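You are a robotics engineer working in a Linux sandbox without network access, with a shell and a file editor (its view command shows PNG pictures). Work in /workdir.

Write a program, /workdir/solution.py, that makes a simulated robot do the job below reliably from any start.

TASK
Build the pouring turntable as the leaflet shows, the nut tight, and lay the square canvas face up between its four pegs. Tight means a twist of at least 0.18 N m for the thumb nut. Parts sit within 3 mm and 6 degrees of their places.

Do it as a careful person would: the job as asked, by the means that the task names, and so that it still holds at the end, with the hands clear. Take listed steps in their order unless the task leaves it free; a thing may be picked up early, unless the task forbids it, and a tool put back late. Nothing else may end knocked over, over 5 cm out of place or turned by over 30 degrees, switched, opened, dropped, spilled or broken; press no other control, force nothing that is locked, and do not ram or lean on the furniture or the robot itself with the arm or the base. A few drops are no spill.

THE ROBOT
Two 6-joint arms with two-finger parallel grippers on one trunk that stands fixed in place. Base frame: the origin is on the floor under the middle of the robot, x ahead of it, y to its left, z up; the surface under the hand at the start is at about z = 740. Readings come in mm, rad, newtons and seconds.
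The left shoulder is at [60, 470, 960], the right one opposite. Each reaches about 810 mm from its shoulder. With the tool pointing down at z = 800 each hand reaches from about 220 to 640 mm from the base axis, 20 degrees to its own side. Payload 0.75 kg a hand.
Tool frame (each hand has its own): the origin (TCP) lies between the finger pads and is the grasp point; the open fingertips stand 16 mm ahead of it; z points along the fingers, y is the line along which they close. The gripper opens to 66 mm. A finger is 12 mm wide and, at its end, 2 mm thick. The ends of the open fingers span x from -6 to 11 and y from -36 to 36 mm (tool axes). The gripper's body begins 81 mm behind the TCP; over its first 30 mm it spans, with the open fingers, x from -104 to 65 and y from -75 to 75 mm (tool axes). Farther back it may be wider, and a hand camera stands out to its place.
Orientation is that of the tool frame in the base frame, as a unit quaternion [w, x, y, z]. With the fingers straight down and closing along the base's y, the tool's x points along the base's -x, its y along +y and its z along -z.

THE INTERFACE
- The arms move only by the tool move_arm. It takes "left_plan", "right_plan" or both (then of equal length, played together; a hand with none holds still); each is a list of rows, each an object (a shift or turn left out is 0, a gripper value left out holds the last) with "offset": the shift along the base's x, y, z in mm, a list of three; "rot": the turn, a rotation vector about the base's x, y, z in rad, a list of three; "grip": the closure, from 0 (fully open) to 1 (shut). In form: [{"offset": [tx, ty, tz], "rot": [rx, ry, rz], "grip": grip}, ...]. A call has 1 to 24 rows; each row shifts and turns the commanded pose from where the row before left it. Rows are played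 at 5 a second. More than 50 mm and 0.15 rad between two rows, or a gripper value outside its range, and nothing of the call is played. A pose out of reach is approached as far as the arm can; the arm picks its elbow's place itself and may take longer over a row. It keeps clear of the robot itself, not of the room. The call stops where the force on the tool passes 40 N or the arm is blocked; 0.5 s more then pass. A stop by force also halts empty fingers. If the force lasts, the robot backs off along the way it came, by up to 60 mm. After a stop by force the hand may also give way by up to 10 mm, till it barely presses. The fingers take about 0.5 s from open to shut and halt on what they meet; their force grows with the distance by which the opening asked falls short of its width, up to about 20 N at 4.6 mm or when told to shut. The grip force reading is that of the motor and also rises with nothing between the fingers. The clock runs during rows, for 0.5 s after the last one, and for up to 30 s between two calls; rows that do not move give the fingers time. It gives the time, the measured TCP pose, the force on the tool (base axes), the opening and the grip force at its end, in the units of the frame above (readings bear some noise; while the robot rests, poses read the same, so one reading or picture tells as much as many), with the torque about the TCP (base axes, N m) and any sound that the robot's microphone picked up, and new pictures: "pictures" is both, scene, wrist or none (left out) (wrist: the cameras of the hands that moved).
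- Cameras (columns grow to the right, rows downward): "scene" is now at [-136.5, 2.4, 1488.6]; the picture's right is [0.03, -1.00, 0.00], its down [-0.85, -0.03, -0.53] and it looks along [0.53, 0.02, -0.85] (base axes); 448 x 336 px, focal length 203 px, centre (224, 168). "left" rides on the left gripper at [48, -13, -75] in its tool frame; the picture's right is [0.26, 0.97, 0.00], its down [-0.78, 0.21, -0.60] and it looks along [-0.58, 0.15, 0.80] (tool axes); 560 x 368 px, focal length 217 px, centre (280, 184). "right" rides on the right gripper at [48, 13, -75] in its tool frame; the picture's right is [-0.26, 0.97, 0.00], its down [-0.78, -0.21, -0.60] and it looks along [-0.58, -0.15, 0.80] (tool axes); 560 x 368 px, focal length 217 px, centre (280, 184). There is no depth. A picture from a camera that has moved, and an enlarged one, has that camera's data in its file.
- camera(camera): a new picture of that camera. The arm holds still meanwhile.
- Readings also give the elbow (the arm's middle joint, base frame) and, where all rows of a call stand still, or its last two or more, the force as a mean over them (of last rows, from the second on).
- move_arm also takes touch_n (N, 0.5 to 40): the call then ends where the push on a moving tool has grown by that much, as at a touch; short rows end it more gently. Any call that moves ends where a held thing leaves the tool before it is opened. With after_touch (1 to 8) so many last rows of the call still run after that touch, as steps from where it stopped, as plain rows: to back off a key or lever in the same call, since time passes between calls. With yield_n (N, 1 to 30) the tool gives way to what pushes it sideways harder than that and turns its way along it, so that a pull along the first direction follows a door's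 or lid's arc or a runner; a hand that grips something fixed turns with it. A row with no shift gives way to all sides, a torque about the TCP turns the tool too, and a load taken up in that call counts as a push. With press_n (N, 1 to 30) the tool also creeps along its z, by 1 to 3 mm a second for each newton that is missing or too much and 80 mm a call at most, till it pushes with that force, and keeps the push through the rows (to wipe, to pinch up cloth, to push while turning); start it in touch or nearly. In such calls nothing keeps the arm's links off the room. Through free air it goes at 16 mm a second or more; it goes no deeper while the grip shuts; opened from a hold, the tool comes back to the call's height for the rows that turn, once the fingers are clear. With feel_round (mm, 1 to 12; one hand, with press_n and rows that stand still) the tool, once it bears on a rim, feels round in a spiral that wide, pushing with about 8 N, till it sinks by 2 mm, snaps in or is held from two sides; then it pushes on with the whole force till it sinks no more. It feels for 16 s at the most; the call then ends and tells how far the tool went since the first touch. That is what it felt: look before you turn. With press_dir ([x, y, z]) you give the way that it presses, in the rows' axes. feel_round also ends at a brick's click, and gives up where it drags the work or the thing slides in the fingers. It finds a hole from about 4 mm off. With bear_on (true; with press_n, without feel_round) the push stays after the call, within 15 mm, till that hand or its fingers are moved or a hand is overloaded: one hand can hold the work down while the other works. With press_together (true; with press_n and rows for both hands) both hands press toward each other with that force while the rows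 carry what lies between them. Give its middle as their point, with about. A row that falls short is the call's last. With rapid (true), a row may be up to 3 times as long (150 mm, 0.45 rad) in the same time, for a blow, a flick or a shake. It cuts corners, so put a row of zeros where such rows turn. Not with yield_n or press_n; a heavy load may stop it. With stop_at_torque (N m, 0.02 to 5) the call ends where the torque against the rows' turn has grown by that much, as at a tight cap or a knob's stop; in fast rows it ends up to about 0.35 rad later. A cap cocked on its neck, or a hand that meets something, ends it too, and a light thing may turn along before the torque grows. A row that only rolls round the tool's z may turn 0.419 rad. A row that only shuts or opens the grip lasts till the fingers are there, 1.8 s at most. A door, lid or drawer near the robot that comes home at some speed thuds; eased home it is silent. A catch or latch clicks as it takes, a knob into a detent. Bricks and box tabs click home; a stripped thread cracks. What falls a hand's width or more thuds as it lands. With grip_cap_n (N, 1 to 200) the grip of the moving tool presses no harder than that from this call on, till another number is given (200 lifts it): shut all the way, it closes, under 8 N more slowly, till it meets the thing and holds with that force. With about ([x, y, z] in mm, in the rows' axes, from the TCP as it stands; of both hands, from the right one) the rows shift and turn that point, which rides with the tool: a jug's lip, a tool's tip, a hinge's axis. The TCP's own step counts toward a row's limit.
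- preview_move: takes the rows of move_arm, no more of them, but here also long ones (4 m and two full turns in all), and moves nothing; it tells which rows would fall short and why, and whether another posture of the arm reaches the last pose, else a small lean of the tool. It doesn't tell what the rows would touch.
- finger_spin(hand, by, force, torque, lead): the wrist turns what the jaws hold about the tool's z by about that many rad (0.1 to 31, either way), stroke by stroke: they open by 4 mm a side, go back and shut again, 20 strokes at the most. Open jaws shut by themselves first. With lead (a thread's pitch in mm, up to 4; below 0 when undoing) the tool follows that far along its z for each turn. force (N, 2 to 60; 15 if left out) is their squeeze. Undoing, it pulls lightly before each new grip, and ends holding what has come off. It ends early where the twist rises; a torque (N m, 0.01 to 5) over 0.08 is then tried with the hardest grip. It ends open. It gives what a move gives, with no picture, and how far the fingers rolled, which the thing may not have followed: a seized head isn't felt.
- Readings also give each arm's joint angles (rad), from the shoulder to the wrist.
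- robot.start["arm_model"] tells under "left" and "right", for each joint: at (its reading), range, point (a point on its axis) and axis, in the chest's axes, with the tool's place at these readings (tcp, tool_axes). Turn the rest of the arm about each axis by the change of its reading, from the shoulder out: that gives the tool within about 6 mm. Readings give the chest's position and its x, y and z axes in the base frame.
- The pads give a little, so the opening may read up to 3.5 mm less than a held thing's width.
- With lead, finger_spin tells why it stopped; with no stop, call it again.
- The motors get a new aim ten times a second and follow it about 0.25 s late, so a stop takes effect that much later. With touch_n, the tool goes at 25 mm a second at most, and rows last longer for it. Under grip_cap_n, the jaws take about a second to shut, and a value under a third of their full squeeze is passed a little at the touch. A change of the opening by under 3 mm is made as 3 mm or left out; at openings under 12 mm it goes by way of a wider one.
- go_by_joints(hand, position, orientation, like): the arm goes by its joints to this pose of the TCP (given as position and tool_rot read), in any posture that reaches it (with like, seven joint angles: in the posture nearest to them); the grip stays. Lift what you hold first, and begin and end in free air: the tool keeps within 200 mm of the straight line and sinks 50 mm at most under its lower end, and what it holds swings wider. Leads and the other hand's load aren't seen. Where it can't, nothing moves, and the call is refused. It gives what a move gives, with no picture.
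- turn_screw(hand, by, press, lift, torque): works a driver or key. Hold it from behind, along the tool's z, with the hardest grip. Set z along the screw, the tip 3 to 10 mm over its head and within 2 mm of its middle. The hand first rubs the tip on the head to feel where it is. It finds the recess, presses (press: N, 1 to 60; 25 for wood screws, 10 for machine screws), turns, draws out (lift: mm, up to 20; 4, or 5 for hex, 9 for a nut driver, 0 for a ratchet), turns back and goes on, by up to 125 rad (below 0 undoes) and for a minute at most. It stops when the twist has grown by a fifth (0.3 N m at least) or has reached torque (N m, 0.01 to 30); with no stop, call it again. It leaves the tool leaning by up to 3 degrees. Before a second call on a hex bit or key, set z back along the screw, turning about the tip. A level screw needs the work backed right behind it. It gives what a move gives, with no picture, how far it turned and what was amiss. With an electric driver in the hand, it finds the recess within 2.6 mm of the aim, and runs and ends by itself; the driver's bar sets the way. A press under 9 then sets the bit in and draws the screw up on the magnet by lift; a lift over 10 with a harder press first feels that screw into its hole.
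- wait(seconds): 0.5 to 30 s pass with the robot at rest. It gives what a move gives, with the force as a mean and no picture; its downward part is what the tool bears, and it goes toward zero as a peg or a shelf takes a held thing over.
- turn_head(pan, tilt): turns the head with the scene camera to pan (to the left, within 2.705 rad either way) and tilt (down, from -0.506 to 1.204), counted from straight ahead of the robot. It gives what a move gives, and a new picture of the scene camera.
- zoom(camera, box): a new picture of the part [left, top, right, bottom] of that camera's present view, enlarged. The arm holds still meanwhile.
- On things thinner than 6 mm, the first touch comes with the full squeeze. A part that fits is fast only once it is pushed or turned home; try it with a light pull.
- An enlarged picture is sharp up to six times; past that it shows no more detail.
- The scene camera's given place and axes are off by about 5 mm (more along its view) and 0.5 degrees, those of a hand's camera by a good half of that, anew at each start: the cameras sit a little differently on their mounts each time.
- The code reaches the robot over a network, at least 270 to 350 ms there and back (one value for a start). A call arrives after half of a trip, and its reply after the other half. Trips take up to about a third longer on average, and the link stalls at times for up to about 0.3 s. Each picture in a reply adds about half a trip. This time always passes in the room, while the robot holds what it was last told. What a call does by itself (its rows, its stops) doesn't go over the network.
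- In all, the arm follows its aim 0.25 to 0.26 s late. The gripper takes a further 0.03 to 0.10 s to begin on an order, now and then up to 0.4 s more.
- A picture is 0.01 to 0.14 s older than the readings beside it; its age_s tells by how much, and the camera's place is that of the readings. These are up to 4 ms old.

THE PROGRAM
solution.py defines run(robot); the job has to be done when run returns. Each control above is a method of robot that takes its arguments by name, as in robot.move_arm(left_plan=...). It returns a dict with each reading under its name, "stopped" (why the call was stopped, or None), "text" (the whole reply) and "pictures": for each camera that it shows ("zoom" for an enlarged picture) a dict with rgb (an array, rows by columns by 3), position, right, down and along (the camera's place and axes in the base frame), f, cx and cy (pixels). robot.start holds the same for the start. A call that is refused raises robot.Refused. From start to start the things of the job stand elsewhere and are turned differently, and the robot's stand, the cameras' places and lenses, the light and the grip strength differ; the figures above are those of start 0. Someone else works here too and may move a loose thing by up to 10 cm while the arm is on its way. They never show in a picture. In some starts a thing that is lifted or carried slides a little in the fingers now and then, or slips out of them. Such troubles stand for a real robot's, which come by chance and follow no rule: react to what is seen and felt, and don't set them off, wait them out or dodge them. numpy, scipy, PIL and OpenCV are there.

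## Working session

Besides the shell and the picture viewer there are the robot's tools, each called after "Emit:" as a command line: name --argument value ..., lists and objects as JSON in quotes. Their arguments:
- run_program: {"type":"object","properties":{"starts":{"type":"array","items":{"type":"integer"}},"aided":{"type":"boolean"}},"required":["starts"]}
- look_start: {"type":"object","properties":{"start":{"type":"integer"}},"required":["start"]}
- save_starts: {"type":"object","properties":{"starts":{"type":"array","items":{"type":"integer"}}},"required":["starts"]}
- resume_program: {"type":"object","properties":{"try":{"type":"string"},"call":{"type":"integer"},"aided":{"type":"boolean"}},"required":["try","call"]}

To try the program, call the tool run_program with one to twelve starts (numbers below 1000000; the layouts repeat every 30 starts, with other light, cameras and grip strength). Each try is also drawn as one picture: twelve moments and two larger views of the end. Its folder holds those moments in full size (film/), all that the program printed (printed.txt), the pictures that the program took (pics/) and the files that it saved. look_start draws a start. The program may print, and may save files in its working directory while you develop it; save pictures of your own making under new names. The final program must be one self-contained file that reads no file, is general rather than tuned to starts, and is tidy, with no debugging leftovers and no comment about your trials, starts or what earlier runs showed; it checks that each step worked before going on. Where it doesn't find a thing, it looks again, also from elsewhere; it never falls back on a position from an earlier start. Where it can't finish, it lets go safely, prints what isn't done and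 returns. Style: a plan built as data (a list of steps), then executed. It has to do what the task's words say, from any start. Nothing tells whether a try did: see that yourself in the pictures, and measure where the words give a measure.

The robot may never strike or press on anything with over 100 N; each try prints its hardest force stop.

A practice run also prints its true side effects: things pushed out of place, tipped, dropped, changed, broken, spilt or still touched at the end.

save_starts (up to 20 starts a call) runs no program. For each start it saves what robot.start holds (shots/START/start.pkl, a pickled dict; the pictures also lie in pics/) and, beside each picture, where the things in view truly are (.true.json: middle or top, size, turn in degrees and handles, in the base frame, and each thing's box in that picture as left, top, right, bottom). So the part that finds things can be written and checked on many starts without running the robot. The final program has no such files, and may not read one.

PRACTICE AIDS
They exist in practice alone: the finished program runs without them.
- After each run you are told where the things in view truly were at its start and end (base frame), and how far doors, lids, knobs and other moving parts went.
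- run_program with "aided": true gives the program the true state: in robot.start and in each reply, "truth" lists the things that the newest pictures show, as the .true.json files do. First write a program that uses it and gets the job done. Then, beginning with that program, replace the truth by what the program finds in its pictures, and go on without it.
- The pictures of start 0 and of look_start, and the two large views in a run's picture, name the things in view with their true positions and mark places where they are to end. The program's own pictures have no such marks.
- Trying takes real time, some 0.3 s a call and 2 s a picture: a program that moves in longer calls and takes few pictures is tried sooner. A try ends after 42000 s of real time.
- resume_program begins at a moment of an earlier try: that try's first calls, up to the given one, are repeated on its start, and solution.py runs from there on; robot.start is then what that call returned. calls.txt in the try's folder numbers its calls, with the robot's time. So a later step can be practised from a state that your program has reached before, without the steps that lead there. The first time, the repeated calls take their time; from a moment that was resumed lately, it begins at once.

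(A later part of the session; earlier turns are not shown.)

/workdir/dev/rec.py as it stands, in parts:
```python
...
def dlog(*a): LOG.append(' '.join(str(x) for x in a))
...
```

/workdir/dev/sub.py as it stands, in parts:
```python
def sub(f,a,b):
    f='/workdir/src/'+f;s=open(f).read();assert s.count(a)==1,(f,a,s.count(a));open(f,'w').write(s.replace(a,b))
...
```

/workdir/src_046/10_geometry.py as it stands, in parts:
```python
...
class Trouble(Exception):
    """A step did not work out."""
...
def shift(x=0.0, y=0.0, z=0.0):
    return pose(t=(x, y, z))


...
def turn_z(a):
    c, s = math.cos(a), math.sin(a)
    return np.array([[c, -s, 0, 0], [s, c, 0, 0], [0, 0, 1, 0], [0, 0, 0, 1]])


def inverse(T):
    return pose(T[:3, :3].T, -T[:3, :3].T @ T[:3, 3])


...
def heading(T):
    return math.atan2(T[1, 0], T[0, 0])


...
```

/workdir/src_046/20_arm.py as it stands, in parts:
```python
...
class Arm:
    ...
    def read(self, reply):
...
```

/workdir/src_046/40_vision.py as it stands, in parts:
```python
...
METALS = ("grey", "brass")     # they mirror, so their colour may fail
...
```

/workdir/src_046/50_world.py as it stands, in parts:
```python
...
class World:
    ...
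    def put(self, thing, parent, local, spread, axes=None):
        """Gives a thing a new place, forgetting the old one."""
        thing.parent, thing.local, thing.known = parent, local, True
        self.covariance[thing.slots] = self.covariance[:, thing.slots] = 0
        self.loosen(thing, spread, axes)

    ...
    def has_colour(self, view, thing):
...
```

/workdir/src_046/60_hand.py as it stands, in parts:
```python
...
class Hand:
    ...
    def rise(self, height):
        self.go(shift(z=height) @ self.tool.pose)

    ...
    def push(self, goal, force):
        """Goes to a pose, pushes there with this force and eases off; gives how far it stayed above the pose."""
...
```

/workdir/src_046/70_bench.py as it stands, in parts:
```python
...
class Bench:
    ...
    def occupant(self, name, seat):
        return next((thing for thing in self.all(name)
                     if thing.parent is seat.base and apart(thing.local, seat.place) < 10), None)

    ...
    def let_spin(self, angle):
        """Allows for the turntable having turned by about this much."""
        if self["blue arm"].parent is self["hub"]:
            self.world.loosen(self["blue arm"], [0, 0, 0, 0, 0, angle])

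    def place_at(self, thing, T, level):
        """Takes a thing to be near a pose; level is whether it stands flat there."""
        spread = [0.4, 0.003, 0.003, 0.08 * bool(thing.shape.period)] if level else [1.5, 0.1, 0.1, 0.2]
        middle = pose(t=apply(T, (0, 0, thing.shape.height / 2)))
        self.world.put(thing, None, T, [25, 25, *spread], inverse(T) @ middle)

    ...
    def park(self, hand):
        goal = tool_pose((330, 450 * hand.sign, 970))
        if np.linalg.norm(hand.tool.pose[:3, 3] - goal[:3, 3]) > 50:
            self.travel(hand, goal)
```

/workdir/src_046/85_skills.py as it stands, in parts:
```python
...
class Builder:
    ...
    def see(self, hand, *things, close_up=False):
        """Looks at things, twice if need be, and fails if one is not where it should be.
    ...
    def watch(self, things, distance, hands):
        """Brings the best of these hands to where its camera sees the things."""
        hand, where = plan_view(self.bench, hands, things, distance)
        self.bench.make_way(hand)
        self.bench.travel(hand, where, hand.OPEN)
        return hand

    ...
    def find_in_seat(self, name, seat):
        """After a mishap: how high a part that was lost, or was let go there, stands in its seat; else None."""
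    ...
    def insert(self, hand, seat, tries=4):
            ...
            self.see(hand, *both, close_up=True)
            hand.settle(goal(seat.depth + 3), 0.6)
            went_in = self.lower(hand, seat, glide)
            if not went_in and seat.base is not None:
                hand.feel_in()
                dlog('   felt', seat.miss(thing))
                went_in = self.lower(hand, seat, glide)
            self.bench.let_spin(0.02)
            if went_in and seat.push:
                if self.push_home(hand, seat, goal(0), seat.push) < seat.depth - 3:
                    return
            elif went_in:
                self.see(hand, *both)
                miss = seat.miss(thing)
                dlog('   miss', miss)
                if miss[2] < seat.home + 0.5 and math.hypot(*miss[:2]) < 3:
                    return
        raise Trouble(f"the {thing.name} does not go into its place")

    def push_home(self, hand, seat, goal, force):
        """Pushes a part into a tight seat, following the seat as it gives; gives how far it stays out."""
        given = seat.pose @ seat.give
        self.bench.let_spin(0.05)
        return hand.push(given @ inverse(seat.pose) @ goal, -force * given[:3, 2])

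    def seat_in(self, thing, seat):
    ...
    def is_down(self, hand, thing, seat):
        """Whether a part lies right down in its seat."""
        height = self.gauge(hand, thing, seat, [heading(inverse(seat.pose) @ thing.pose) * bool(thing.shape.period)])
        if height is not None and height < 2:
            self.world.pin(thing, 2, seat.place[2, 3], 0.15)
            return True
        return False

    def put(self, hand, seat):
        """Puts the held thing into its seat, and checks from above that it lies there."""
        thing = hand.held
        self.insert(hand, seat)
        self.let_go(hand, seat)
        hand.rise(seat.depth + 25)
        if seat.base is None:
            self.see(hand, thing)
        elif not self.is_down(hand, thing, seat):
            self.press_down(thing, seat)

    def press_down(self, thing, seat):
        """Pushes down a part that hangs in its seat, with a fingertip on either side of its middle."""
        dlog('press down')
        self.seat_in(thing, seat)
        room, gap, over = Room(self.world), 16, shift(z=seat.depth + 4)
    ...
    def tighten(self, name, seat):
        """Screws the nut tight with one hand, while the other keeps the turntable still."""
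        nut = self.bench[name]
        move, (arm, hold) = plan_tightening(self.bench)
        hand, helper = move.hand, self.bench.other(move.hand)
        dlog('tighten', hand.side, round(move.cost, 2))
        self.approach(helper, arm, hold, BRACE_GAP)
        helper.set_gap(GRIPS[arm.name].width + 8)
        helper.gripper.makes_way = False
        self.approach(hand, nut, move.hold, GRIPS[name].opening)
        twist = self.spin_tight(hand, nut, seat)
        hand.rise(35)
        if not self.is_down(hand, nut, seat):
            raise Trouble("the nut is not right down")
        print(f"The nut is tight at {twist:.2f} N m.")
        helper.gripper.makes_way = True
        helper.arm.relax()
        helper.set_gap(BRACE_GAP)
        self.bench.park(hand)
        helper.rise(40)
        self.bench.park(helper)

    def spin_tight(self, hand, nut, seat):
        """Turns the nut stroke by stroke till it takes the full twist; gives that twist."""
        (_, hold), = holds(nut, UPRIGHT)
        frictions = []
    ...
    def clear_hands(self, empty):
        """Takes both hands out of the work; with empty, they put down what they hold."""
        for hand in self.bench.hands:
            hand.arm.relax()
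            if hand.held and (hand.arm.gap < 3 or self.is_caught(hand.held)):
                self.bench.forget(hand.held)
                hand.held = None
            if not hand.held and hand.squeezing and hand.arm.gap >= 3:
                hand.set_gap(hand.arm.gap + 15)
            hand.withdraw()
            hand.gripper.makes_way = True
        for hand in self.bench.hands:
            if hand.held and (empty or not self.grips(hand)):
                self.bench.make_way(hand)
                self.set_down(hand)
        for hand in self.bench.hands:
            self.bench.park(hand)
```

```bash
cd /workdir && cat src/50_world.py src/40_vision.py
```

```text
# ---------------------------------------------------------------- the estimate of the world

class Frame:
    """A pose, known up to a twist in its own axes, that rides on a parent frame."""

    def __init__(self, world, parent, local, spread):
        self.world, self.parent, self.local = world, parent, local
        self.slots = world.add(self, spread)

    @property
    def pose(self):
        return self.local if self.parent is None else self.parent.pose @ self.local

    def jacobian(self):
        """How the frame moves, as a twist in the base frame, with each entry of the filter."""
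        J = np.zeros((6, len(self.world.covariance))) if self.parent is None else self.parent.jacobian()
        J[:, self.slots] += adjoint(self.pose)
        return J

    def correct(self, change):
        self.local = self.local @ from_twist(change)


class Flange:
    """Where an arm truly ends: its base is shifted and its joints read off by fixed amounts."""

    def __init__(self, world, arm):
        self.world, self.arm, self.local = world, arm, np.zeros(9)
        self.slots = world.add(self, [5, 5, 5, 0.012, 0.015, 0.025, 0.045, 0.045, 0.05])
        self.key = self.known = None

    def state(self):
        key = (self.arm.q.tobytes(), self.local.tobytes())
        if key != self.key:
            q, base = self.arm.q + self.local[3:], self.local[:3]
            self.key = key
            self.known = pose(t=base) @ self.arm.kinematics.tool(q), self.arm.kinematics.jacobian(q, -base)
        return self.known

    @property
    def pose(self):
        return self.state()[0]

    def jacobian(self):
        J = np.zeros((6, len(self.world.covariance)))
        J[:, self.slots] = np.c_[np.eye(6)[:, :3], self.state()[1]]
        return J

    def correct(self, change):
        self.local = self.local + change


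class Thing(Frame):
    def __init__(self, world, name, shape, parent=None):
        super().__init__(world, parent, np.eye(4), np.zeros(6))
        self.name, self.shape, self.known = name, shape, parent is not None
        self.makes_way = parent is not None     # true of a gripper that is not busy

    @property
    def root(self):
        """The lowest of the things that this one is mounted on."""
        return self.parent.root if isinstance(self.parent, Thing) else self


@dataclass
class Match:
    """How a thing's model fits a picture."""
    score: float = 0.0
    seen: float = 0.0       # the share of its edges that is in view
    surprise: float = 0.0   # how far it is from where it was expected, in standard deviations
    good: bool = False
    pose: np.ndarray = None

    def __bool__(self):
        return bool(self.good)


class World:
    """The Kalman filter over all frames."""

    def __init__(self):
        self.frames, self.things, self.covariance = [], [], np.zeros((0, 0))

    def add(self, frame, spread):
        old = len(self.covariance)
        self.covariance = np.pad(self.covariance, (0, len(spread)))
        self.covariance[old:, old:] = np.diag(np.square(spread))
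        self.frames.append(frame)
        if isinstance(frame, Thing):
            self.things.append(frame)
        return slice(old, old + len(spread))

    def loosen(self, frame, spread, axes=None):
        """Adds doubt about a frame; axes is the pose, in that frame, in which spread is meant."""
        A = np.eye(len(spread)) if axes is None else adjoint(axes)
        self.covariance[frame.slots, frame.slots] += A @ np.diag(np.square(spread)) @ A.T

    def put(self, thing, parent, local, spread, axes=None):
        """Gives a thing a new place, forgetting the old one."""
        thing.parent, thing.local, thing.known = parent, local, True
        self.covariance[thing.slots] = self.covariance[:, thing.slots] = 0
        self.loosen(thing, spread, axes)

    def hand_over(self, thing, parent):
        """Lets a thing ride on another frame from where it is."""
        T, J = thing.pose, thing.jacobian()
        F = np.eye(len(self.covariance))
        F[thing.slots] = adjoint(inverse(T)) @ (J if parent is None else J - parent.jacobian())
        self.covariance = F @ self.covariance @ F.T
        thing.parent, thing.local = parent, T if parent is None else inverse(parent.pose) @ T

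    def pin(self, thing, axis, value, spread):
        """Takes in that one coordinate of a thing on its parent is known."""
        column = self.covariance[:, thing.slots.start + axis]
        gain = column / (column[thing.slots.start + axis] + spread ** 2)
        self.covariance = self.covariance - np.outer(gain, column)
        self.restore(self.snapshot(), gain * (value - thing.local[axis, 3]))

    def fade(self, frame, spread, keep):
        """Lets a frame's estimate fade toward none, with that spread."""
        frame.local = from_twist(keep * to_twist(frame.local))
        self.covariance[frame.slots] *= keep
        self.covariance[:, frame.slots] *= keep
        self.loosen(frame, np.array(spread) * math.sqrt(1 - keep ** 2))

    def snapshot(self):
        return [frame.local for frame in self.frames]

    def restore(self, snapshot, change=None):
        for frame, local in zip(self.frames, snapshot):
            frame.local = local
            if change is not None:
                frame.correct(change[frame.slots])

    @staticmethod
    def relative(thing, other):
        """How the thing moves against another frame, in its own axes, with each entry of the filter."""
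        return adjoint(inverse(thing.pose)) @ (thing.jacobian() - other.jacobian())

    def in_sight(self, view, points, skip=()):
        """Which points of the base frame are in the picture and not behind something."""
        camera = view.camera.pose
        visible = view.shows(apply(inverse(camera), points))
        for other in self.things:
            if other in skip or not other.known or not visible.any():
                continue
            back = inverse(other.pose)
            near, eye = apply(back, points[visible]), apply(back, camera[:3, 3])
            rays = eye - near
            share = np.clip(-(near * rays).sum(1) / (rays * rays).sum(1), 0, 1)
            if np.linalg.norm(near + share[:, None] * rays, axis=1).min() > other.shape.radius + other.shape.height:
                continue
            grow = 1.0 if other.name == "gripper" else -0.12
            visible[visible] = ~np.any([solid.hides(near, rays, grow) for solid in other.shape.solids], 0)
        return visible

    def outline(self, view, thing):
        """Points and tangents of the thing's edges that should be seen, and their share of all."""
        T = thing.pose
        eye = apply(inverse(T), view.camera.pose[:3, 3])
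        density = view.focal / max(np.linalg.norm(eye), 30) / 4
        counts = [int(np.clip(edge.length * density, 4, 70)) for edge in thing.shape.edges]
        samples = [edge.sample((np.arange(n) + 0.5) / n, eye) for edge, n in zip(thing.shape.edges, counts)]
        points, tangents = (np.vstack(part) for part in zip(*samples))
        if thing.name == "gripper":
            facing = np.ones(len(points), bool)
        else:
            facing = ~np.any([solid.hides(points, eye - points, -0.12) for solid in thing.shape.solids], 0)
        lengths = np.repeat([edge.length / n for edge, n in zip(thing.shape.edges, counts)], counts)[facing]
        points, tangents = points[facing], tangents[facing]
        visible = self.in_sight(view, apply(T, points), skip=[thing])
        return points[visible], tangents[visible], lengths[visible].sum() / (lengths.sum() + 1e-9)

    @staticmethod
    def linearise(view, M, points, tangents):
        """Pixels and normals of edge points, and how the pixels move with a twist of the thing."""
        at = apply(M, points)
        lens = np.zeros((len(at), 2, 3))
        lens[:, 0, 0] = lens[:, 1, 1] = 1
        lens[:, :, 2] = -at[:, :2] / at[:, 2:]
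        lens = lens * (view.focal / at[:, 2])[:, None, None] @ M[:3, :3]
        along = np.einsum("nij,nj->ni", lens, tangents)
        normals = np.c_[-along[:, 1], along[:, 0]] / (np.linalg.norm(along, axis=1)[:, None] + 1e-9)
        motion = np.concatenate([lens, np.cross(points[:, None], lens)], axis=2)
        return view.project(at), normals, motion, np.einsum("ni,nij->nj", normals, motion)

    @staticmethod
    def sweep(view, pixels, normals, motion, rows, doubt):
        """Searches the likely twists on a grid; gives the best and the grid's step in pixels."""
        values, vectors = np.linalg.eigh(doubt)
        root = vectors * np.sqrt(np.maximum(values, 0))
        _, spreads, ways = np.linalg.svd(rows @ root / math.sqrt(len(rows)), full_matrices=False)
        spreads, ways = spreads[:6], ways[:6]
        if spreads[0] < 1.5:
            return None, 0.0
        step = 1.5
        while np.prod(2 * np.floor(3.2 * spreads / step) + 1) > 6000:
            step *= 1.25
        ranges = [np.arange(-n, n + 1) * step / max(s, 1e-9)
                  for s, n in zip(spreads, np.floor(3.2 * spreads / step))]
        grid = np.stack(np.meshgrid(*ranges), -1).reshape(-1, len(ranges))
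        grid = grid[np.linalg.norm(grid, axis=1) < 3.6]
        twists = grid @ ways @ root.T
        some = np.linspace(0, len(pixels) - 1, min(len(pixels), 200)).astype(int)
        moved = pixels[some] + np.einsum("nij,kj->kni", motion[some], twists)
        support = view.edge_support(moved, normals[some], min(6, max(1, round(step * 0.6))))
        return twists[(support - 0.006 * (grid ** 2).sum(1)).argmax()], step

    def align(self, view, things):
        """Finds roughly how a camera stands, from all these things at once."""
        for _ in range(3):
            parts = []
            for thing in things:
                points, tangents, _ = self.outline(view, thing)
                if len(points) >= 8:
                    M, H = inverse(view.camera.pose) @ thing.pose, self.relative(thing, view.camera)
                    pixels, normals, motion, rows = self.linearise(view, M, points, tangents)
                    parts.append((pixels, normals, motion @ H, rows @ H))
            if len(parts) < 3:
                return
            pixels, normals, motion, rows = map(np.concatenate, zip(*parts))
            P = self.covariance
            if ((rows @ P) * rows).sum(1).mean() < 4 ** 2:
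                return
            change, step = self.sweep(view, pixels, normals, motion, rows, P)
            information = rows.T @ rows / len(rows) / (0.7 * step) ** 2
            self.restore(self.snapshot(), change)
            P = np.linalg.solve(np.eye(len(P)) + P @ information, P)
            self.covariance = (P + P.T) / 2

    def fit(self, view, thing, search=None, commit=True):
        """Fits the thing's edges to a picture and, if they fit, learns from it.

        search is the spread of the search in the thing's axes, if not that of the filter.
        """
        points, tangents, seen = self.outline(view, thing)
        if len(points) < 12 or (seen < 0.15 and thing.parent is None):
            return Match()
        eye = apply(inverse(thing.pose), view.camera.pose[:3, 3])
        pixel = np.linalg.norm(eye) / view.focal
        size = min(thing.shape.radius, 40)
        slack = np.diag([0.05 ** 2 + (0.15 * pixel) ** 2] * 3 + [(0.1 / size) ** 2 + (0.3 * pixel / size) ** 2] * 3)
        slack[:3, :3] += np.outer(eye, eye) * ((0.02 ** 2 + (0.15 * pixel) ** 2) / size ** 2)
        slack += np.diag(np.square(view.camera.SLACK))
        before, P = self.snapshot(), self.covariance
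        change, own = np.zeros(len(P)), np.zeros(6)
        H = self.relative(thing, view.camera)
        doubt = H @ P @ H.T + slack if search is None else np.diag(np.square(search))
        spreads, sweeps = [2.5, 1.8, 1.3, 1.0, 1.0], 3
        while spreads:
            M = inverse(view.camera.pose) @ thing.pose @ from_twist(own)
            pixels, normals, motion, rows = self.linearise(view, M, points, tangents)
            twist, step = self.sweep(view, pixels, normals, motion, rows, doubt) if sweeps else (None, 0)
            if twist is not None:
                information = rows.T @ rows / len(rows) / (0.4 * step) ** 2
                pull = information @ twist
                doubt = doubt @ np.linalg.inv(np.eye(6) + information / 4 @ doubt)
                sweeps -= 1
            else:
                sweeps, spread = 0, spreads.pop(0)
                distance, weight = view.nearest_edges(pixels, normals, spread)
                information = rows.T @ (rows * weight[:, None]) / spread ** 2
                pull = rows.T @ (weight * distance) / spread ** 2
            H = self.relative(thing, view.camera)
            prior = H @ P @ H.T + slack
            gain = np.linalg.inv(np.eye(6) + information @ prior)
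            push = gain @ (pull + information @ (H @ change + own))
            change, own = P @ H.T @ push, slack @ push
            self.restore(before, change)
            if sweeps or len(spreads) == 3:
                points, tangents, _ = self.outline(view, thing)
                if len(points) < 12:
                    self.restore(before)
                    return Match(seen=seen)
        match = Match(float(weight.mean()), seen, math.sqrt(max(push @ prior @ push, 0)), pose=thing.pose)
        match.good = match.score > 0.33 and match.surprise < 6 and (search is None and thing.shape.colour in METALS
                                                                    or self.has_colour(view, thing))
        if match.good and commit:
            P = P - P @ H.T @ gain @ information @ H @ P
            self.covariance = (P + P.T) / 2
        else:
            self.restore(before)
        return match

    def has_colour(self, view, thing):
        shape = thing.shape
        if not shape.colour or thing.name == "leaflet":
            return True
        x, y = np.mgrid[-1:1:11j, -1:1:11j].reshape(2, -1) * np.array(shape.face[:2])[:, None]
        on_face = shape.covers(x, y, -1.5) & (np.hypot(x, y) > shape.inner + 1)
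        points = apply(thing.pose, np.c_[x, y, 0 * x + shape.face[2]][on_face])
        points = points[self.in_sight(view, points)]
        return len(points) < 6 or shows_colour(view.colours(points), shape.colour, False).mean() > 0.4

    def balance(self, view):
        """Sets a picture's colour gains by the bare table; False if too little of it is seen."""
        camera = view.camera.pose
        pixels = np.mgrid[0.05:0.95:24j, 0.05:0.95:16j].reshape(2, -1).T * view.size
        rays = np.c_[(pixels - view.centre) / view.focal, np.ones(len(pixels))] @ camera[:3, :3].T
        rays = rays[rays[:, 2] < -0.1]
        points = camera[:3, 3] + rays * ((TABLE + 0.5 - camera[2, 3]) / rays[:, 2:])
        points = points[(np.abs(points[:, 0] - 410) < 210) & (np.abs(points[:, 1]) < 480)]
        points = points[self.in_sight(view, points)]
        if len(points) < 30:
            return False
        view.gains = np.ones(3)
        view.gains = np.array([140, 95, 65]) / np.maximum(np.median(view.colours(points), 0), 5)
        return True

    def candidates(self, view, thing, level):
        """Places at which a thing that stands on that level might be, by its colour, best first."""
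        shape = thing.shape
        cell = 1.5 if shape.radius < 30 else 3.0
        x, y = np.mgrid[150:798:cell, -552:552:cell]
        points = np.stack([x, y, np.full(x.shape, level + shape.face[2] + 0.5)], -1)
        eye, stride = view.camera.pose[:3, 3], round(6 / cell)
        some = points[stride // 2::stride, stride // 2::stride]
        rays = some.reshape(-1, 3) - eye
        supports = [other for other in self.things if other.shape.colour == "wood"]
        valid = self.in_sight(view, eye + rays * (TABLE - eye[2]) / rays[:, 2:], skip=supports + [thing])
        valid &= view.focal > 0.42 * np.linalg.norm(rays, axis=1)
        valid = np.kron(valid.reshape(some.shape[:2]), np.ones((stride, stride), bool)).ravel()
        points = points.reshape(-1, 3)
        valid[valid] = view.shows(apply(inverse(view.camera.pose), points[valid]))
        if valid.sum() < 50:
            return []
        hit = np.zeros(x.size, np.float32)
        hit[valid] = shows_colour(view.colours(points[valid]), shape.colour, True)
        if hit.sum() * cell ** 2 < 0.5 * shape.face[0] * shape.face[1]:
            return []
        hit, valid = hit.reshape(x.shape), valid.reshape(x.shape).astype(np.float32)
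        rim = min(20, 0.3 * shape.radius + 3)
        half = int((shape.radius + 2 * rim) / cell)
        u, v = np.mgrid[-half:half + 1, -half:half + 1] * cell
        best, yaws = np.full(x.shape, -1.0), np.zeros(x.shape)
        angles = np.arange(0, shape.period, 8 / shape.radius) if shape.period else [0.0]
        for yaw in np.arange(-0.5, 0.5, 0.03) if thing.name == "leaflet" else angles:
            a, b = u * math.cos(yaw) + v * math.sin(yaw), v * math.cos(yaw) - u * math.sin(yaw)
            inside = shape.covers(a, b) & (np.hypot(a, b) >= shape.inner)
            around = shape.covers(a, b, rim + 2) & ~shape.covers(a, b, 2)
            if thing.name == "leaflet":
                inside, around = inside & (a > 0), (inside & (a < -3)) | (around & (a > 0) & (a < shape.face[0]))
            (sum_in, seen_in), (sum_out, seen_out) = (
                [cv2.filter2D(image, -1, (mask / mask.sum()).astype(np.float32), borderType=cv2.BORDER_CONSTANT)
                 for image in (hit, valid)] for mask in (inside, around))
            score = sum_in / (seen_in + 0.03) - 0.8 * sum_out / (seen_out + 0.03)
            score = np.where(seen_in > 0.45, score, -1)
            yaws[score > best] = yaw
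            best = np.maximum(best, score)
        found = []
        while len(found) < 4 and best.max() > 0.3:
            at = np.unravel_index(best.argmax(), best.shape)
            found.append(shift(x[at], y[at], level) @ turn_z(yaws[at]))
            best[np.hypot(x - x[at], y - y[at]) < shape.radius] = -1
        return found


# ---------------------------------------------------------------- pictures

def camera_pose(picture):
    u, _, v = np.linalg.svd(np.array([picture["right"], picture["down"], picture["along"]], float).T)
    return pose(u @ v, picture["position"])


METALS = ("grey", "brass")     # they mirror, so their colour may fail


def shows_colour(rgb, colour, strict):
    """Which of these colours, scaled so that the table is (140, 95, 65), belong to a class."""
    r, g, b = np.moveaxis(np.log(np.maximum(rgb, 2)), -1, 0)
    red, warm, light = r - g, g - b, np.log(np.maximum(rgb.mean(-1), 2) / 100)
    wide = 0.17 if strict else 0.23
    neutral, golden = (np.abs(red - 0.05) < wide) & (np.abs(warm) < wide), warm - red > 0.45
    bright = light - 2.5 * (red - 0.35)
    return {"dark": lambda: (neutral | (light < -1)) & (light < (-0.25 if strict else 0.5)),
            "grey": lambda: neutral & (light > (-0.3 if strict else -1.0)),
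            "white": lambda: neutral & (light > (0.3 if strict else 0.0)),
            "blue": lambda: red + warm < -0.4,
            "pink": lambda: red - warm > 0.5,
            "yellow": lambda: golden & (warm > 0.95) & (bright > 0) if strict else golden,
            "brass": lambda: golden & (bright < 0.1) if strict else warm - red > 0.2,
            "wood": lambda: (warm - red > (0.12 if strict else 0.06)) & (red > 0.1)}[colour]()


class View:
    """A picture together with the frame of the camera that took it."""

    def __init__(self, picture, camera):
        self.camera, self.rgb = camera, np.asarray(picture["rgb"], np.float32)
        self.focal, self.centre = picture["f"], np.array([picture["cx"], picture["cy"]]) - 0.5
        self.size = np.array(self.rgb.shape[1::-1])
        self.smooth = cv2.GaussianBlur(self.rgb, (0, 0), 0.8)
        self.cache, self.gains = {}, np.ones(3)

    def project(self, points):
        """Pixels of points that are given in the camera's frame."""
        return self.centre + self.focal * points[:, :2] / np.maximum(points[:, 2:], 1.0)

    def shows(self, points, border=4):
        pixels = self.project(points)
        return (points[:, 2] > 20) & (pixels > border).all(1) & (pixels < self.size - 1 - border).all(1)

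    def colours(self, points):
        """The colours at points of the base frame, which must be in the picture."""
        x, y = np.rint(self.project(apply(inverse(self.camera.pose), points))).astype(int).T
        return self.smooth[y, x] * self.gains

    def slopes(self, blur):
        if blur not in self.cache:
            image = cv2.GaussianBlur(self.rgb, (0, 0), blur) * blur / 8
            gx, gy = cv2.Sobel(image, -1, 1, 0), cv2.Sobel(image, -1, 0, 1)
            self.cache[blur] = np.dstack([(gx * gx).sum(2), (gx * gy).sum(2), (gy * gy).sum(2)])
        return self.cache[blur]

    def edge_support(self, pixels, normals, blur):
        """How well each set of pixels lies on edges that run across the normals."""
        x, y = np.moveaxis(np.clip(np.rint(pixels), 0, self.size - 1).astype(int), -1, 0)
        g = self.slopes(blur)[y, x]
        across = (g * np.c_[normals[:, 0] ** 2, 2 * normals.prod(1), normals[:, 1] ** 2]).sum(-1)
        along = g[..., 0] + g[..., 2] - across
        strength = np.maximum(np.sqrt(np.abs(across)) - np.sqrt(np.abs(along)), 0)
        return (strength / (strength + 6)).mean(-1)

    def nearest_edges(self, pixels, normals, spread):
        """The distance along each normal to the likeliest edge, and its weight."""
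        steps = np.arange(-int(3 * spread + 3), int(3 * spread + 3) + 0.1, 0.5)
        tangents = np.c_[normals[:, 1], -normals[:, 0]]
        profile = 0
        for aside in (-1.5, 0, 1.5):
            at = ((pixels + aside * tangents)[:, None] + steps[:, None] * normals[:, None]).astype(np.float32)
            profile = profile + cv2.remap(self.smooth, at[..., 0], at[..., 1], cv2.INTER_LINEAR,
                                          borderMode=cv2.BORDER_REPLICATE) / 3
        slope = np.linalg.norm(profile[:, 2:] - profile[:, :-2], axis=2)
        a, b, c = slope[:, :-2], slope[:, 1:-1], slope[:, 2:]
        peak = (b >= a) & (b > c) & (b > 2)
        distance = steps[2:-2] + 0.25 * (a - c) / np.minimum(a - 2 * b + c, -1e-6) * peak
        weight = peak * b / (b + 6) * np.exp(-0.5 * (distance / spread) ** 2)
        best = np.arange(len(pixels)), weight.argmax(1)
        return distance[best], weight[best]
```

```bash
cd /workdir && cat dev/sub.py dev/build.sh dev/sum.sh dev/lg.sh dev/main.py dev/rec.py dev/ckpt.py && cat > /tmp/ed1.py <<'EOF'
exec(open('/workdir/dev/sub.py').read())
sub('70_bench.py', '''    def place_at(self, thing, T, level):''', '''    def level_turntable(self):
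        """Takes the turntable, which tips a little under a hand, to stand level again, turned as it is."""
        for thing in (self[name] for name in ("hub", "blue arm", "pink arm") if self[name].root is self["foot"]):
            self.world.put(thing, thing.parent, shift(z=thing.local[2, 3]) @ turn_z(heading(thing.local)),
                           [0.2, 0.2, 0.15, 0.003, 0.003, 0.006 * bool(thing.shape.period)])
        self.let_spin(0.03)

    def place_at(self, thing, T, level):''')
sub('85_skills.py', '''            if went_in and seat.push:
                if self.push_home(hand, seat, goal(0), seat.push) < seat.depth - 3:
                    return
            elif went_in:
                self.see(hand, *both)
                miss = seat.miss(thing)
                dlog('   miss', miss)
                if miss[2] < seat.home + 0.5 and math.hypot(*miss[:2]) < 3:
                    return
''', '''            if went_in and seat.push and self.push_home(hand, seat, goal(0), seat.push) < 3.5:
                return
            if went_in:
                self.see(hand, *both)
                *aside, height = seat.miss(thing)
                dlog('   miss', seat.miss(thing))
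                caught = height < seat.depth - 1 or seat.base is None
                if height < seat.home + 0.5 and math.hypot(*aside) < (3 if caught else 1.3):
                    return
''')
sub('85_skills.py', '''        return hand.push(given @ inverse(seat.pose) @ goal, -force * given[:3, 2])
''', '''        short = hand.push(given @ inverse(seat.pose) @ goal, -force * given[:3, 2])
        self.bench.level_turntable()
        return short
''')
sub('85_skills.py', '''        elif not self.is_down(hand, thing, seat):
            self.press_down(thing, seat)
''', '''        elif not self.is_down(hand, thing, seat):
            height = self.find_in_seat(thing.name, seat)
            if height is None:
                raise Trouble(f"the {thing.name} did not stay in its place")
            if height > 2:
                self.press_down(self.bench.occupant(thing.name, seat), seat)
''')
sub('85_skills.py', '''        helper.rise(40)
        self.bench.park(helper)
''', '''        helper.rise(40)
        self.bench.level_turntable()
        arms = self.bench["blue arm"], self.bench["pink arm"]
        self.see(self.watch(arms, 220, [helper]), *arms)
        self.bench.park(helper)
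''')
sub('85_skills.py', '''            hand.gripper.makes_way = True
        for hand in self.bench.hands:
            if hand.held and (empty''', '''            hand.gripper.makes_way = True
        self.bench.level_turntable()
        for hand in self.bench.hands:
            if hand.held and (empty''')
sub('50_world.py', '''        match.good = match.score > 0.33 and match.surprise < 6 and (search is None and thing.shape.colour in METALS
                                                                    or self.has_colour(view, thing))
''', '''        any_colour = thing.shape.colour in METALS and (search is None or match.score > 0.72)
        match.good = match.score > 0.33 and match.surprise < 6 and (any_colour or self.has_colour(view, thing))
''')
EOF
python3 /tmp/ed1.py; dev/lg.sh 047_start19 "== put the washer" 200 | head -70
```

```text
def sub(f,a,b):
    f='/workdir/src/'+f;s=open(f).read();assert s.count(a)==1,(f,a,s.count(a));open(f,'w').write(s.replace(a,b))
def between(f,a,b,new):
    f='/workdir/src/'+f;s=open(f).read();i=s.index(a);j=s.index(b,i) if b else len(s);open(f,'w').write(s[:i]+new+s[j:])
#!/bin/bash
# build.sh "extra python" [experiment file]
cd /workdir; cat src/*.py dev/rec.py dev/ckpt.py dev/main.py $2 > solution.py; echo "$1" >> solution.py; python3 -c "import solution" && python3 -m pyflakes solution.py 2>/dev/null | head
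#!/bin/bash
# sum.sh run : steps with troubles
for d in /workdir/runs/$1_start*; do echo "## $(basename $d): strokes $(grep -c '   stroke' $d/log.txt), press downs $(grep -c '^press down' $d/log.txt), felt $(grep -c '   felt' $d/log.txt)"
awk '/^== / && !/recover/{s=substr($0,4,40)} /^#[0-9]+/{c=$1} /TROUBLE|Error/{print "  " c " [" s "] " $0} /STOPPED/ && !/sank|twist|torque/{print "  " substr($0,1,110)} /^(relay|drag|shove)/{print "  " c " " $0}' $d/log.txt | cut -c1-190 | uniq | head -${2:-14}; done
#!/bin/bash
# lg.sh run [from-pattern] [width]
sed -n "/${2:-== put the thrust}/,\$p" /workdir/runs/$1/log.txt | grep -v "^  File\|^     *[~^]\|^    [a-zA-Z]\|Traceback" | sed 's/stopped in row //; s/; the commanded pose is now the measured one//; s/, or is held from two sides//' | cut -c1-${3:-230}
_run=run
RESUME=None;EXPERIMENT=None;UPTO=99
def run(robot):
    import traceback,glob
    global CALL0
    robot=Rec(robot);t0=_time.process_time()
    try:
        first=0
        if RESUME:
            file,=glob.glob('/workdir/runs/%s/state_%d_%s.pkl'%(RESUME+('*',))[:3]);first=int(file[:-4].split('_')[-1]);CALL0=RESUME[1]
            loaded=ckpt_load(robot,file);Builder.__init__=lambda s,r:s.__dict__.update(loaded.__dict__)
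        PLAN[:]=PLAN[first:UPTO]
        EXPERIMENT(Builder(robot)) if EXPERIMENT else _run(robot)
    except Exception as e:
        dlog(traceback.format_exc());print('CRASH',repr(e))
    finally: print('cpu %.0f'%(_time.process_time()-t0));robot.save()

# ---- development recorder
import pickle as _pickle, time as _time
np.set_printoptions(linewidth=200,suppress=True,precision=2)
LOG=[]
def dlog(*a): LOG.append(' '.join(str(x) for x in a))
NAMES={'spindle foot':'foot','square blank canvas':'canvas','blue cross arm':'blue arm','pink cross arm':'pink arm','peg block':'peg block','washer board':'washer board','turntable hub':'hub','thrust bearing':'bearing','canvas peg':'peg','steel washer':'washer','thumb nut':'nut','canvas stand block':'stand'}
class Rec:
    def __init__(s,robot):
        s._r=robot; s.start=robot.start; s.Refused=robot.Refused; s.log=[('start',{},robot.start)]; s.truth=[]; s.pics=0
        global REC; REC=s
    def __getattr__(s,name):
        def f(**kw):
            r=getattr(s._r,name)(**kw)
            if r.get('pictures'): s.truth=r.get('truth') or []; s.pics+=1
            s.log.append((name,kw,{k:(v if k!='pictures' else {c:{a:b for a,b in p.items() if a!='rgb'} for c,p in v.items()}) for k,v in r.items()}))
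            if r.get('stopped'): dlog(f'#{len(s.log)-1} STOPPED',r['stopped'])
            return r
        return f
    def save(s):
        _pickle.dump(s.log,open('log.pkl','wb'));open('log.txt','w').write('\n'.join(LOG)+'\n')
def _err(th):
    tr=REC.truth
    if isinstance(tr,dict): tr=tr.get('things',[])
    c=apply(th.pose,[0,0,th.shape.height/2])
    d=[c-np.array(t['centre']) for t in tr if NAMES.get(t['name'])==th.name]
    if not d: return ''
    return '(%.1f,%.1f,%.1f)'%tuple(min(d,key=np.linalg.norm))
_study=Bench.study
def study(self,view,wanted=()):
    m=_study(self,view,wanted)
    dlog(f'#{len(REC.log)-1} pic{REC.pics} {view.camera.name}:',', '.join(f"{'*' if t in wanted else ''}{t.name}{'' if x else '!'} {x.score:.2f}/{x.surprise:.1f}{_err(t) if t in wanted or t.name=='foot' else ''}" for t,x in m.items() if t in wanted or (x.seen and (not x or x.surprise>3 or t.name=='foot'))))
    if OVERLAY: overlay(self.world,view,f'ov{REC.pics:03d}.jpg')
    return m
Bench.study=study
_discover=Bench.discover
def discover(self,views,thing):
    _discover(self,views,thing)
    dlog('  discover',thing.name,thing.pose[:3,3].round() if thing.known else None,_err(thing) if thing.known else '')
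Bench.discover=discover
OVERLAY=True
def overlay(w,view,file):
    im=view.rgb.astype(np.uint8).copy()
    for t in w.things:
        if not t.known or not t.shape.edges: continue
        P,T,seen=w.outline(view,t)
        if len(P)<2: continue
        u,n,_,_=w.linearise(view,inverse(view.camera.pose)@t.pose,P,T);d,ww=view.nearest_edges(u,n,1.2)
        for a,b in zip(u,ww): cv2.circle(im,(int(round(a[0])),int(round(a[1]))),0,(0,255,0) if b>.25 else (255,0,0),-1)
    cv2.imwrite(file,im[...,::-1],[cv2.IMWRITE_JPEG_QUALITY,95,cv2.IMWRITE_JPEG_SAMPLING_FACTOR,cv2.IMWRITE_JPEG_SAMPLING_FACTOR_444])
def tr(*names):
    t=REC.truth
    if isinstance(t,dict): t=t.get('things',[])
    return ' '.join(f"{NAMES.get(x['name'])}:{[round(c) for c in x['centre']]} y{x['yaw']:.0f} t{x.get('tilt',0)}" for x in t if NAMES.get(x['name']) in names)
HYPO=[]
_discover2=Bench.discover
def discover2(self,views,thing):
    HYPO.clear();_discover2(self,views,thing)
    if thing.shape.rests:
        groups={}
        for n,m,g,l,z,T in HYPO:
            if T is not None:
                k=(round(z-TABLE),0 if l else round(tilt(T)/0.75))
                if m>groups.get(k,(0,))[0]: groups[k]=(m,g,T)
        LOG[-1]+=' '+' '.join(f'{k}:{m:.2f}{"" if g else "!"}' for k,(m,g,T) in groups.items())
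Bench.discover=discover2

# ---- checkpoints
def _ckpt_classes(): return {v:k for k,v in globals().items() if isinstance(v,type) and v.__module__==Builder.__module__}
def ckpt_save(builder,file):
    classes=_ckpt_classes();shapes={id(v):k for k,v in SHAPES.items()}
    class P(_pickle.Pickler):
        def persistent_id(s,o):
            if o is builder.robot: return ('robot','')
            if isinstance(o,type) and o in classes: return ('cls',classes[o])
            if id(o) in shapes: return ('shape',shapes[id(o)])
            if isinstance(o,np.ndarray) and o.size>300000: return ('none','')
            if isinstance(o,View) and o is getattr(builder.bench,'view',None): return ('none','')
    with open(file,'wb') as f: P(f).dump(builder)
def ckpt_load(robot,file):
    class U(_pickle.Unpickler):
        def persistent_load(s,p): return {'robot':lambda:robot,'cls':lambda:globals()[p[1]],'shape':lambda:SHAPES[p[1]],'none':lambda:None}[p[0]]()
    with open(file,'rb') as f: return U(f).load()
CKPT_DIR='.';CALL0=0
_carry_out=Step.carry_out
def carry_out(self,builder):
    ckpt_save(builder,f'{CKPT_DIR}/state_{CALL0+len(REC.log)-1}_{PLAN0.index(self)}.pkl');_carry_out(self,builder)
PLAN0=[type('I',(),{'s':s,'__eq__':lambda a,b:a.s is b})() for s in PLAN]
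Step.carry_out=carry_out
== put the washer on the stud washer
move washer right 0.49 lean 0.15
#205 pic44 right: *washer 0.81/1.0(-8.0,-6.2,-0.2)
#209 pic45 right: *washer 0.81/0.6(-8.0,-6.1,-0.2)
#220 pic46 right: *foot 0.44/0.5(-6.6,-4.4,0.7), *hub 0.50/2.0(-6.1,-4.6,1.0), *washer 0.71/1.3(-6.9,-5.1,2.0)
#222 pic47 right: *foot 0.45/0.5(-6.6,-4.4,0.7), *hub! 0.20/0.2(-6.1,-4.5,1.0), *washer 0.77/0.2(-7.0,-5.6,1.7)
   lower 4 | 9.7 e1.5 F7
#228 pic48 right: *foot! 0.00/0.0(-6.6,-4.6,0.7), *hub! 0.00/0.0(-6.1,-4.6,0.9), *washer 0.83/0.1(-6.5,-5.3,1.3)
   miss [0.44 2.42 9.86]
#232 pic49 right: *foot 0.71/1.2(-6.7,-4.5,0.6), *hub! 0.31/1.2(-5.9,-4.6,0.9)
#233 pic50 right: hub! 0.31/2.3, stud! 0.31/0.6, *washer! 0.15/0.4(-6.5,-4.8,-3.1)
   gauge washer [0. 0. 0. 0.] NONE washer:[362, 5, 831] y-52 t35
press down
#237 pic51 right: *foot 0.70/1.2(-6.7,-4.7,0.7), *hub! 0.28/0.9(-5.6,-4.7,0.9)
#241 pic52 right: *foot 0.73/0.8(-6.7,-4.7,0.7), *hub! 0.30/0.7(-5.5,-4.8,0.9)
#249 pic53 right: blue arm 0.78/3.4, *foot 0.72/1.5(-6.9,-4.8,0.7), *hub! 0.32/0.3(-6.0,-4.9,0.9)
#250 pic54 right: blue arm 0.69/4.6, hub! 0.27/0.4, stud! 0.33/2.7, *washer! 0.23/0.6(-5.9,-7.6,-5.9)
   gauge washer [0. 0. 0. 0.] NONE washer:[364, 4, 831] y-57 t38
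!! TROUBLE the washer is not right down
== recover
#259 pic58 scene: 
#259 pic58 scene: foot 0.67/1.2(-6.8,-4.6,0.6)
#259 pic58 scene: 
  discover washer None 
#261 pic59 left: foot 0.77/0.4(-6.7,-4.7,0.6)
  discover washer None 
#263 pic60 left: 
  discover washer None 
#265 pic61 left: foot 0.72/1.2(-6.8,-4.6,0.6)
  discover washer None 
#267 pic62 left: 
  discover washer None 
#269 pic63 left: 
  discover washer None 
#271 pic64 left: foot 0.64/1.4(-6.9,-4.6,0.6)
  merit 0.44 tilt 0
  discover washer [185. 113. 740.] (-178.5,109.3,-90.0)
== put the washer on the stud washer
#275 pic65 left: 
  discover washer None 
!! TROUBLE no washer is to be found
== recover
#284 pic70 scene: 
#284 pic70 scene: foot 0.67/1.2(-6.8,-4.5,0.6)
#284 pic70 scene: 
  discover washer None 
#286 pic71 left: foot 0.78/0.4(-6.7,-4.6,0.6)
  discover washer None 
#288 pic72 left: 
  discover washer None 
#290 pic73 left: foot 0.73/0.7(-6.7,-4.6,0.6)
  discover washer None 
#292 pic74 left: 
  discover washer None 
#294 pic75 left: 
  discover washer None 
#296 pic76 left: foot 0.66/1.4(-6.8,-4.7,0.6)
  merit 0.43 tilt 0
  discover washer [186. 113. 740.] (-178.3,109.3,-90.0)
== put the washer on the stud washer
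#300 pic77 left: 
  discover washer None 
!! TROUBLE no washer is to be found
== recover
#309 pic82 scene: 
#309 pic82 scene: foot 0.68/1.2(-6.8,-4.7,0.6)
#309 pic82 scene: 
  discover washer None 
#311 pic83 left: foot 0.76/0.4(-6.7,-4.7,0.6)
  discover washer None 
```

```bash
cd /workdir && cat > /tmp/ed1.py <<'EOF'
exec(open('/workdir/dev/sub.py').read())
sub('70_bench.py', '''        self.let_spin(0.03)

    def place_at''', '''        self.let_spin(0.04)

    def place_at''')
sub('85_skills.py', '''        given = seat.pose @ seat.give
        self.bench.let_spin(0.05)
''', '''        given = seat.pose @ seat.give
''')
EOF
python3 /tmp/ed1.py; dev/build.sh ""; cp -r src src_048
```

```text
(no output)
```

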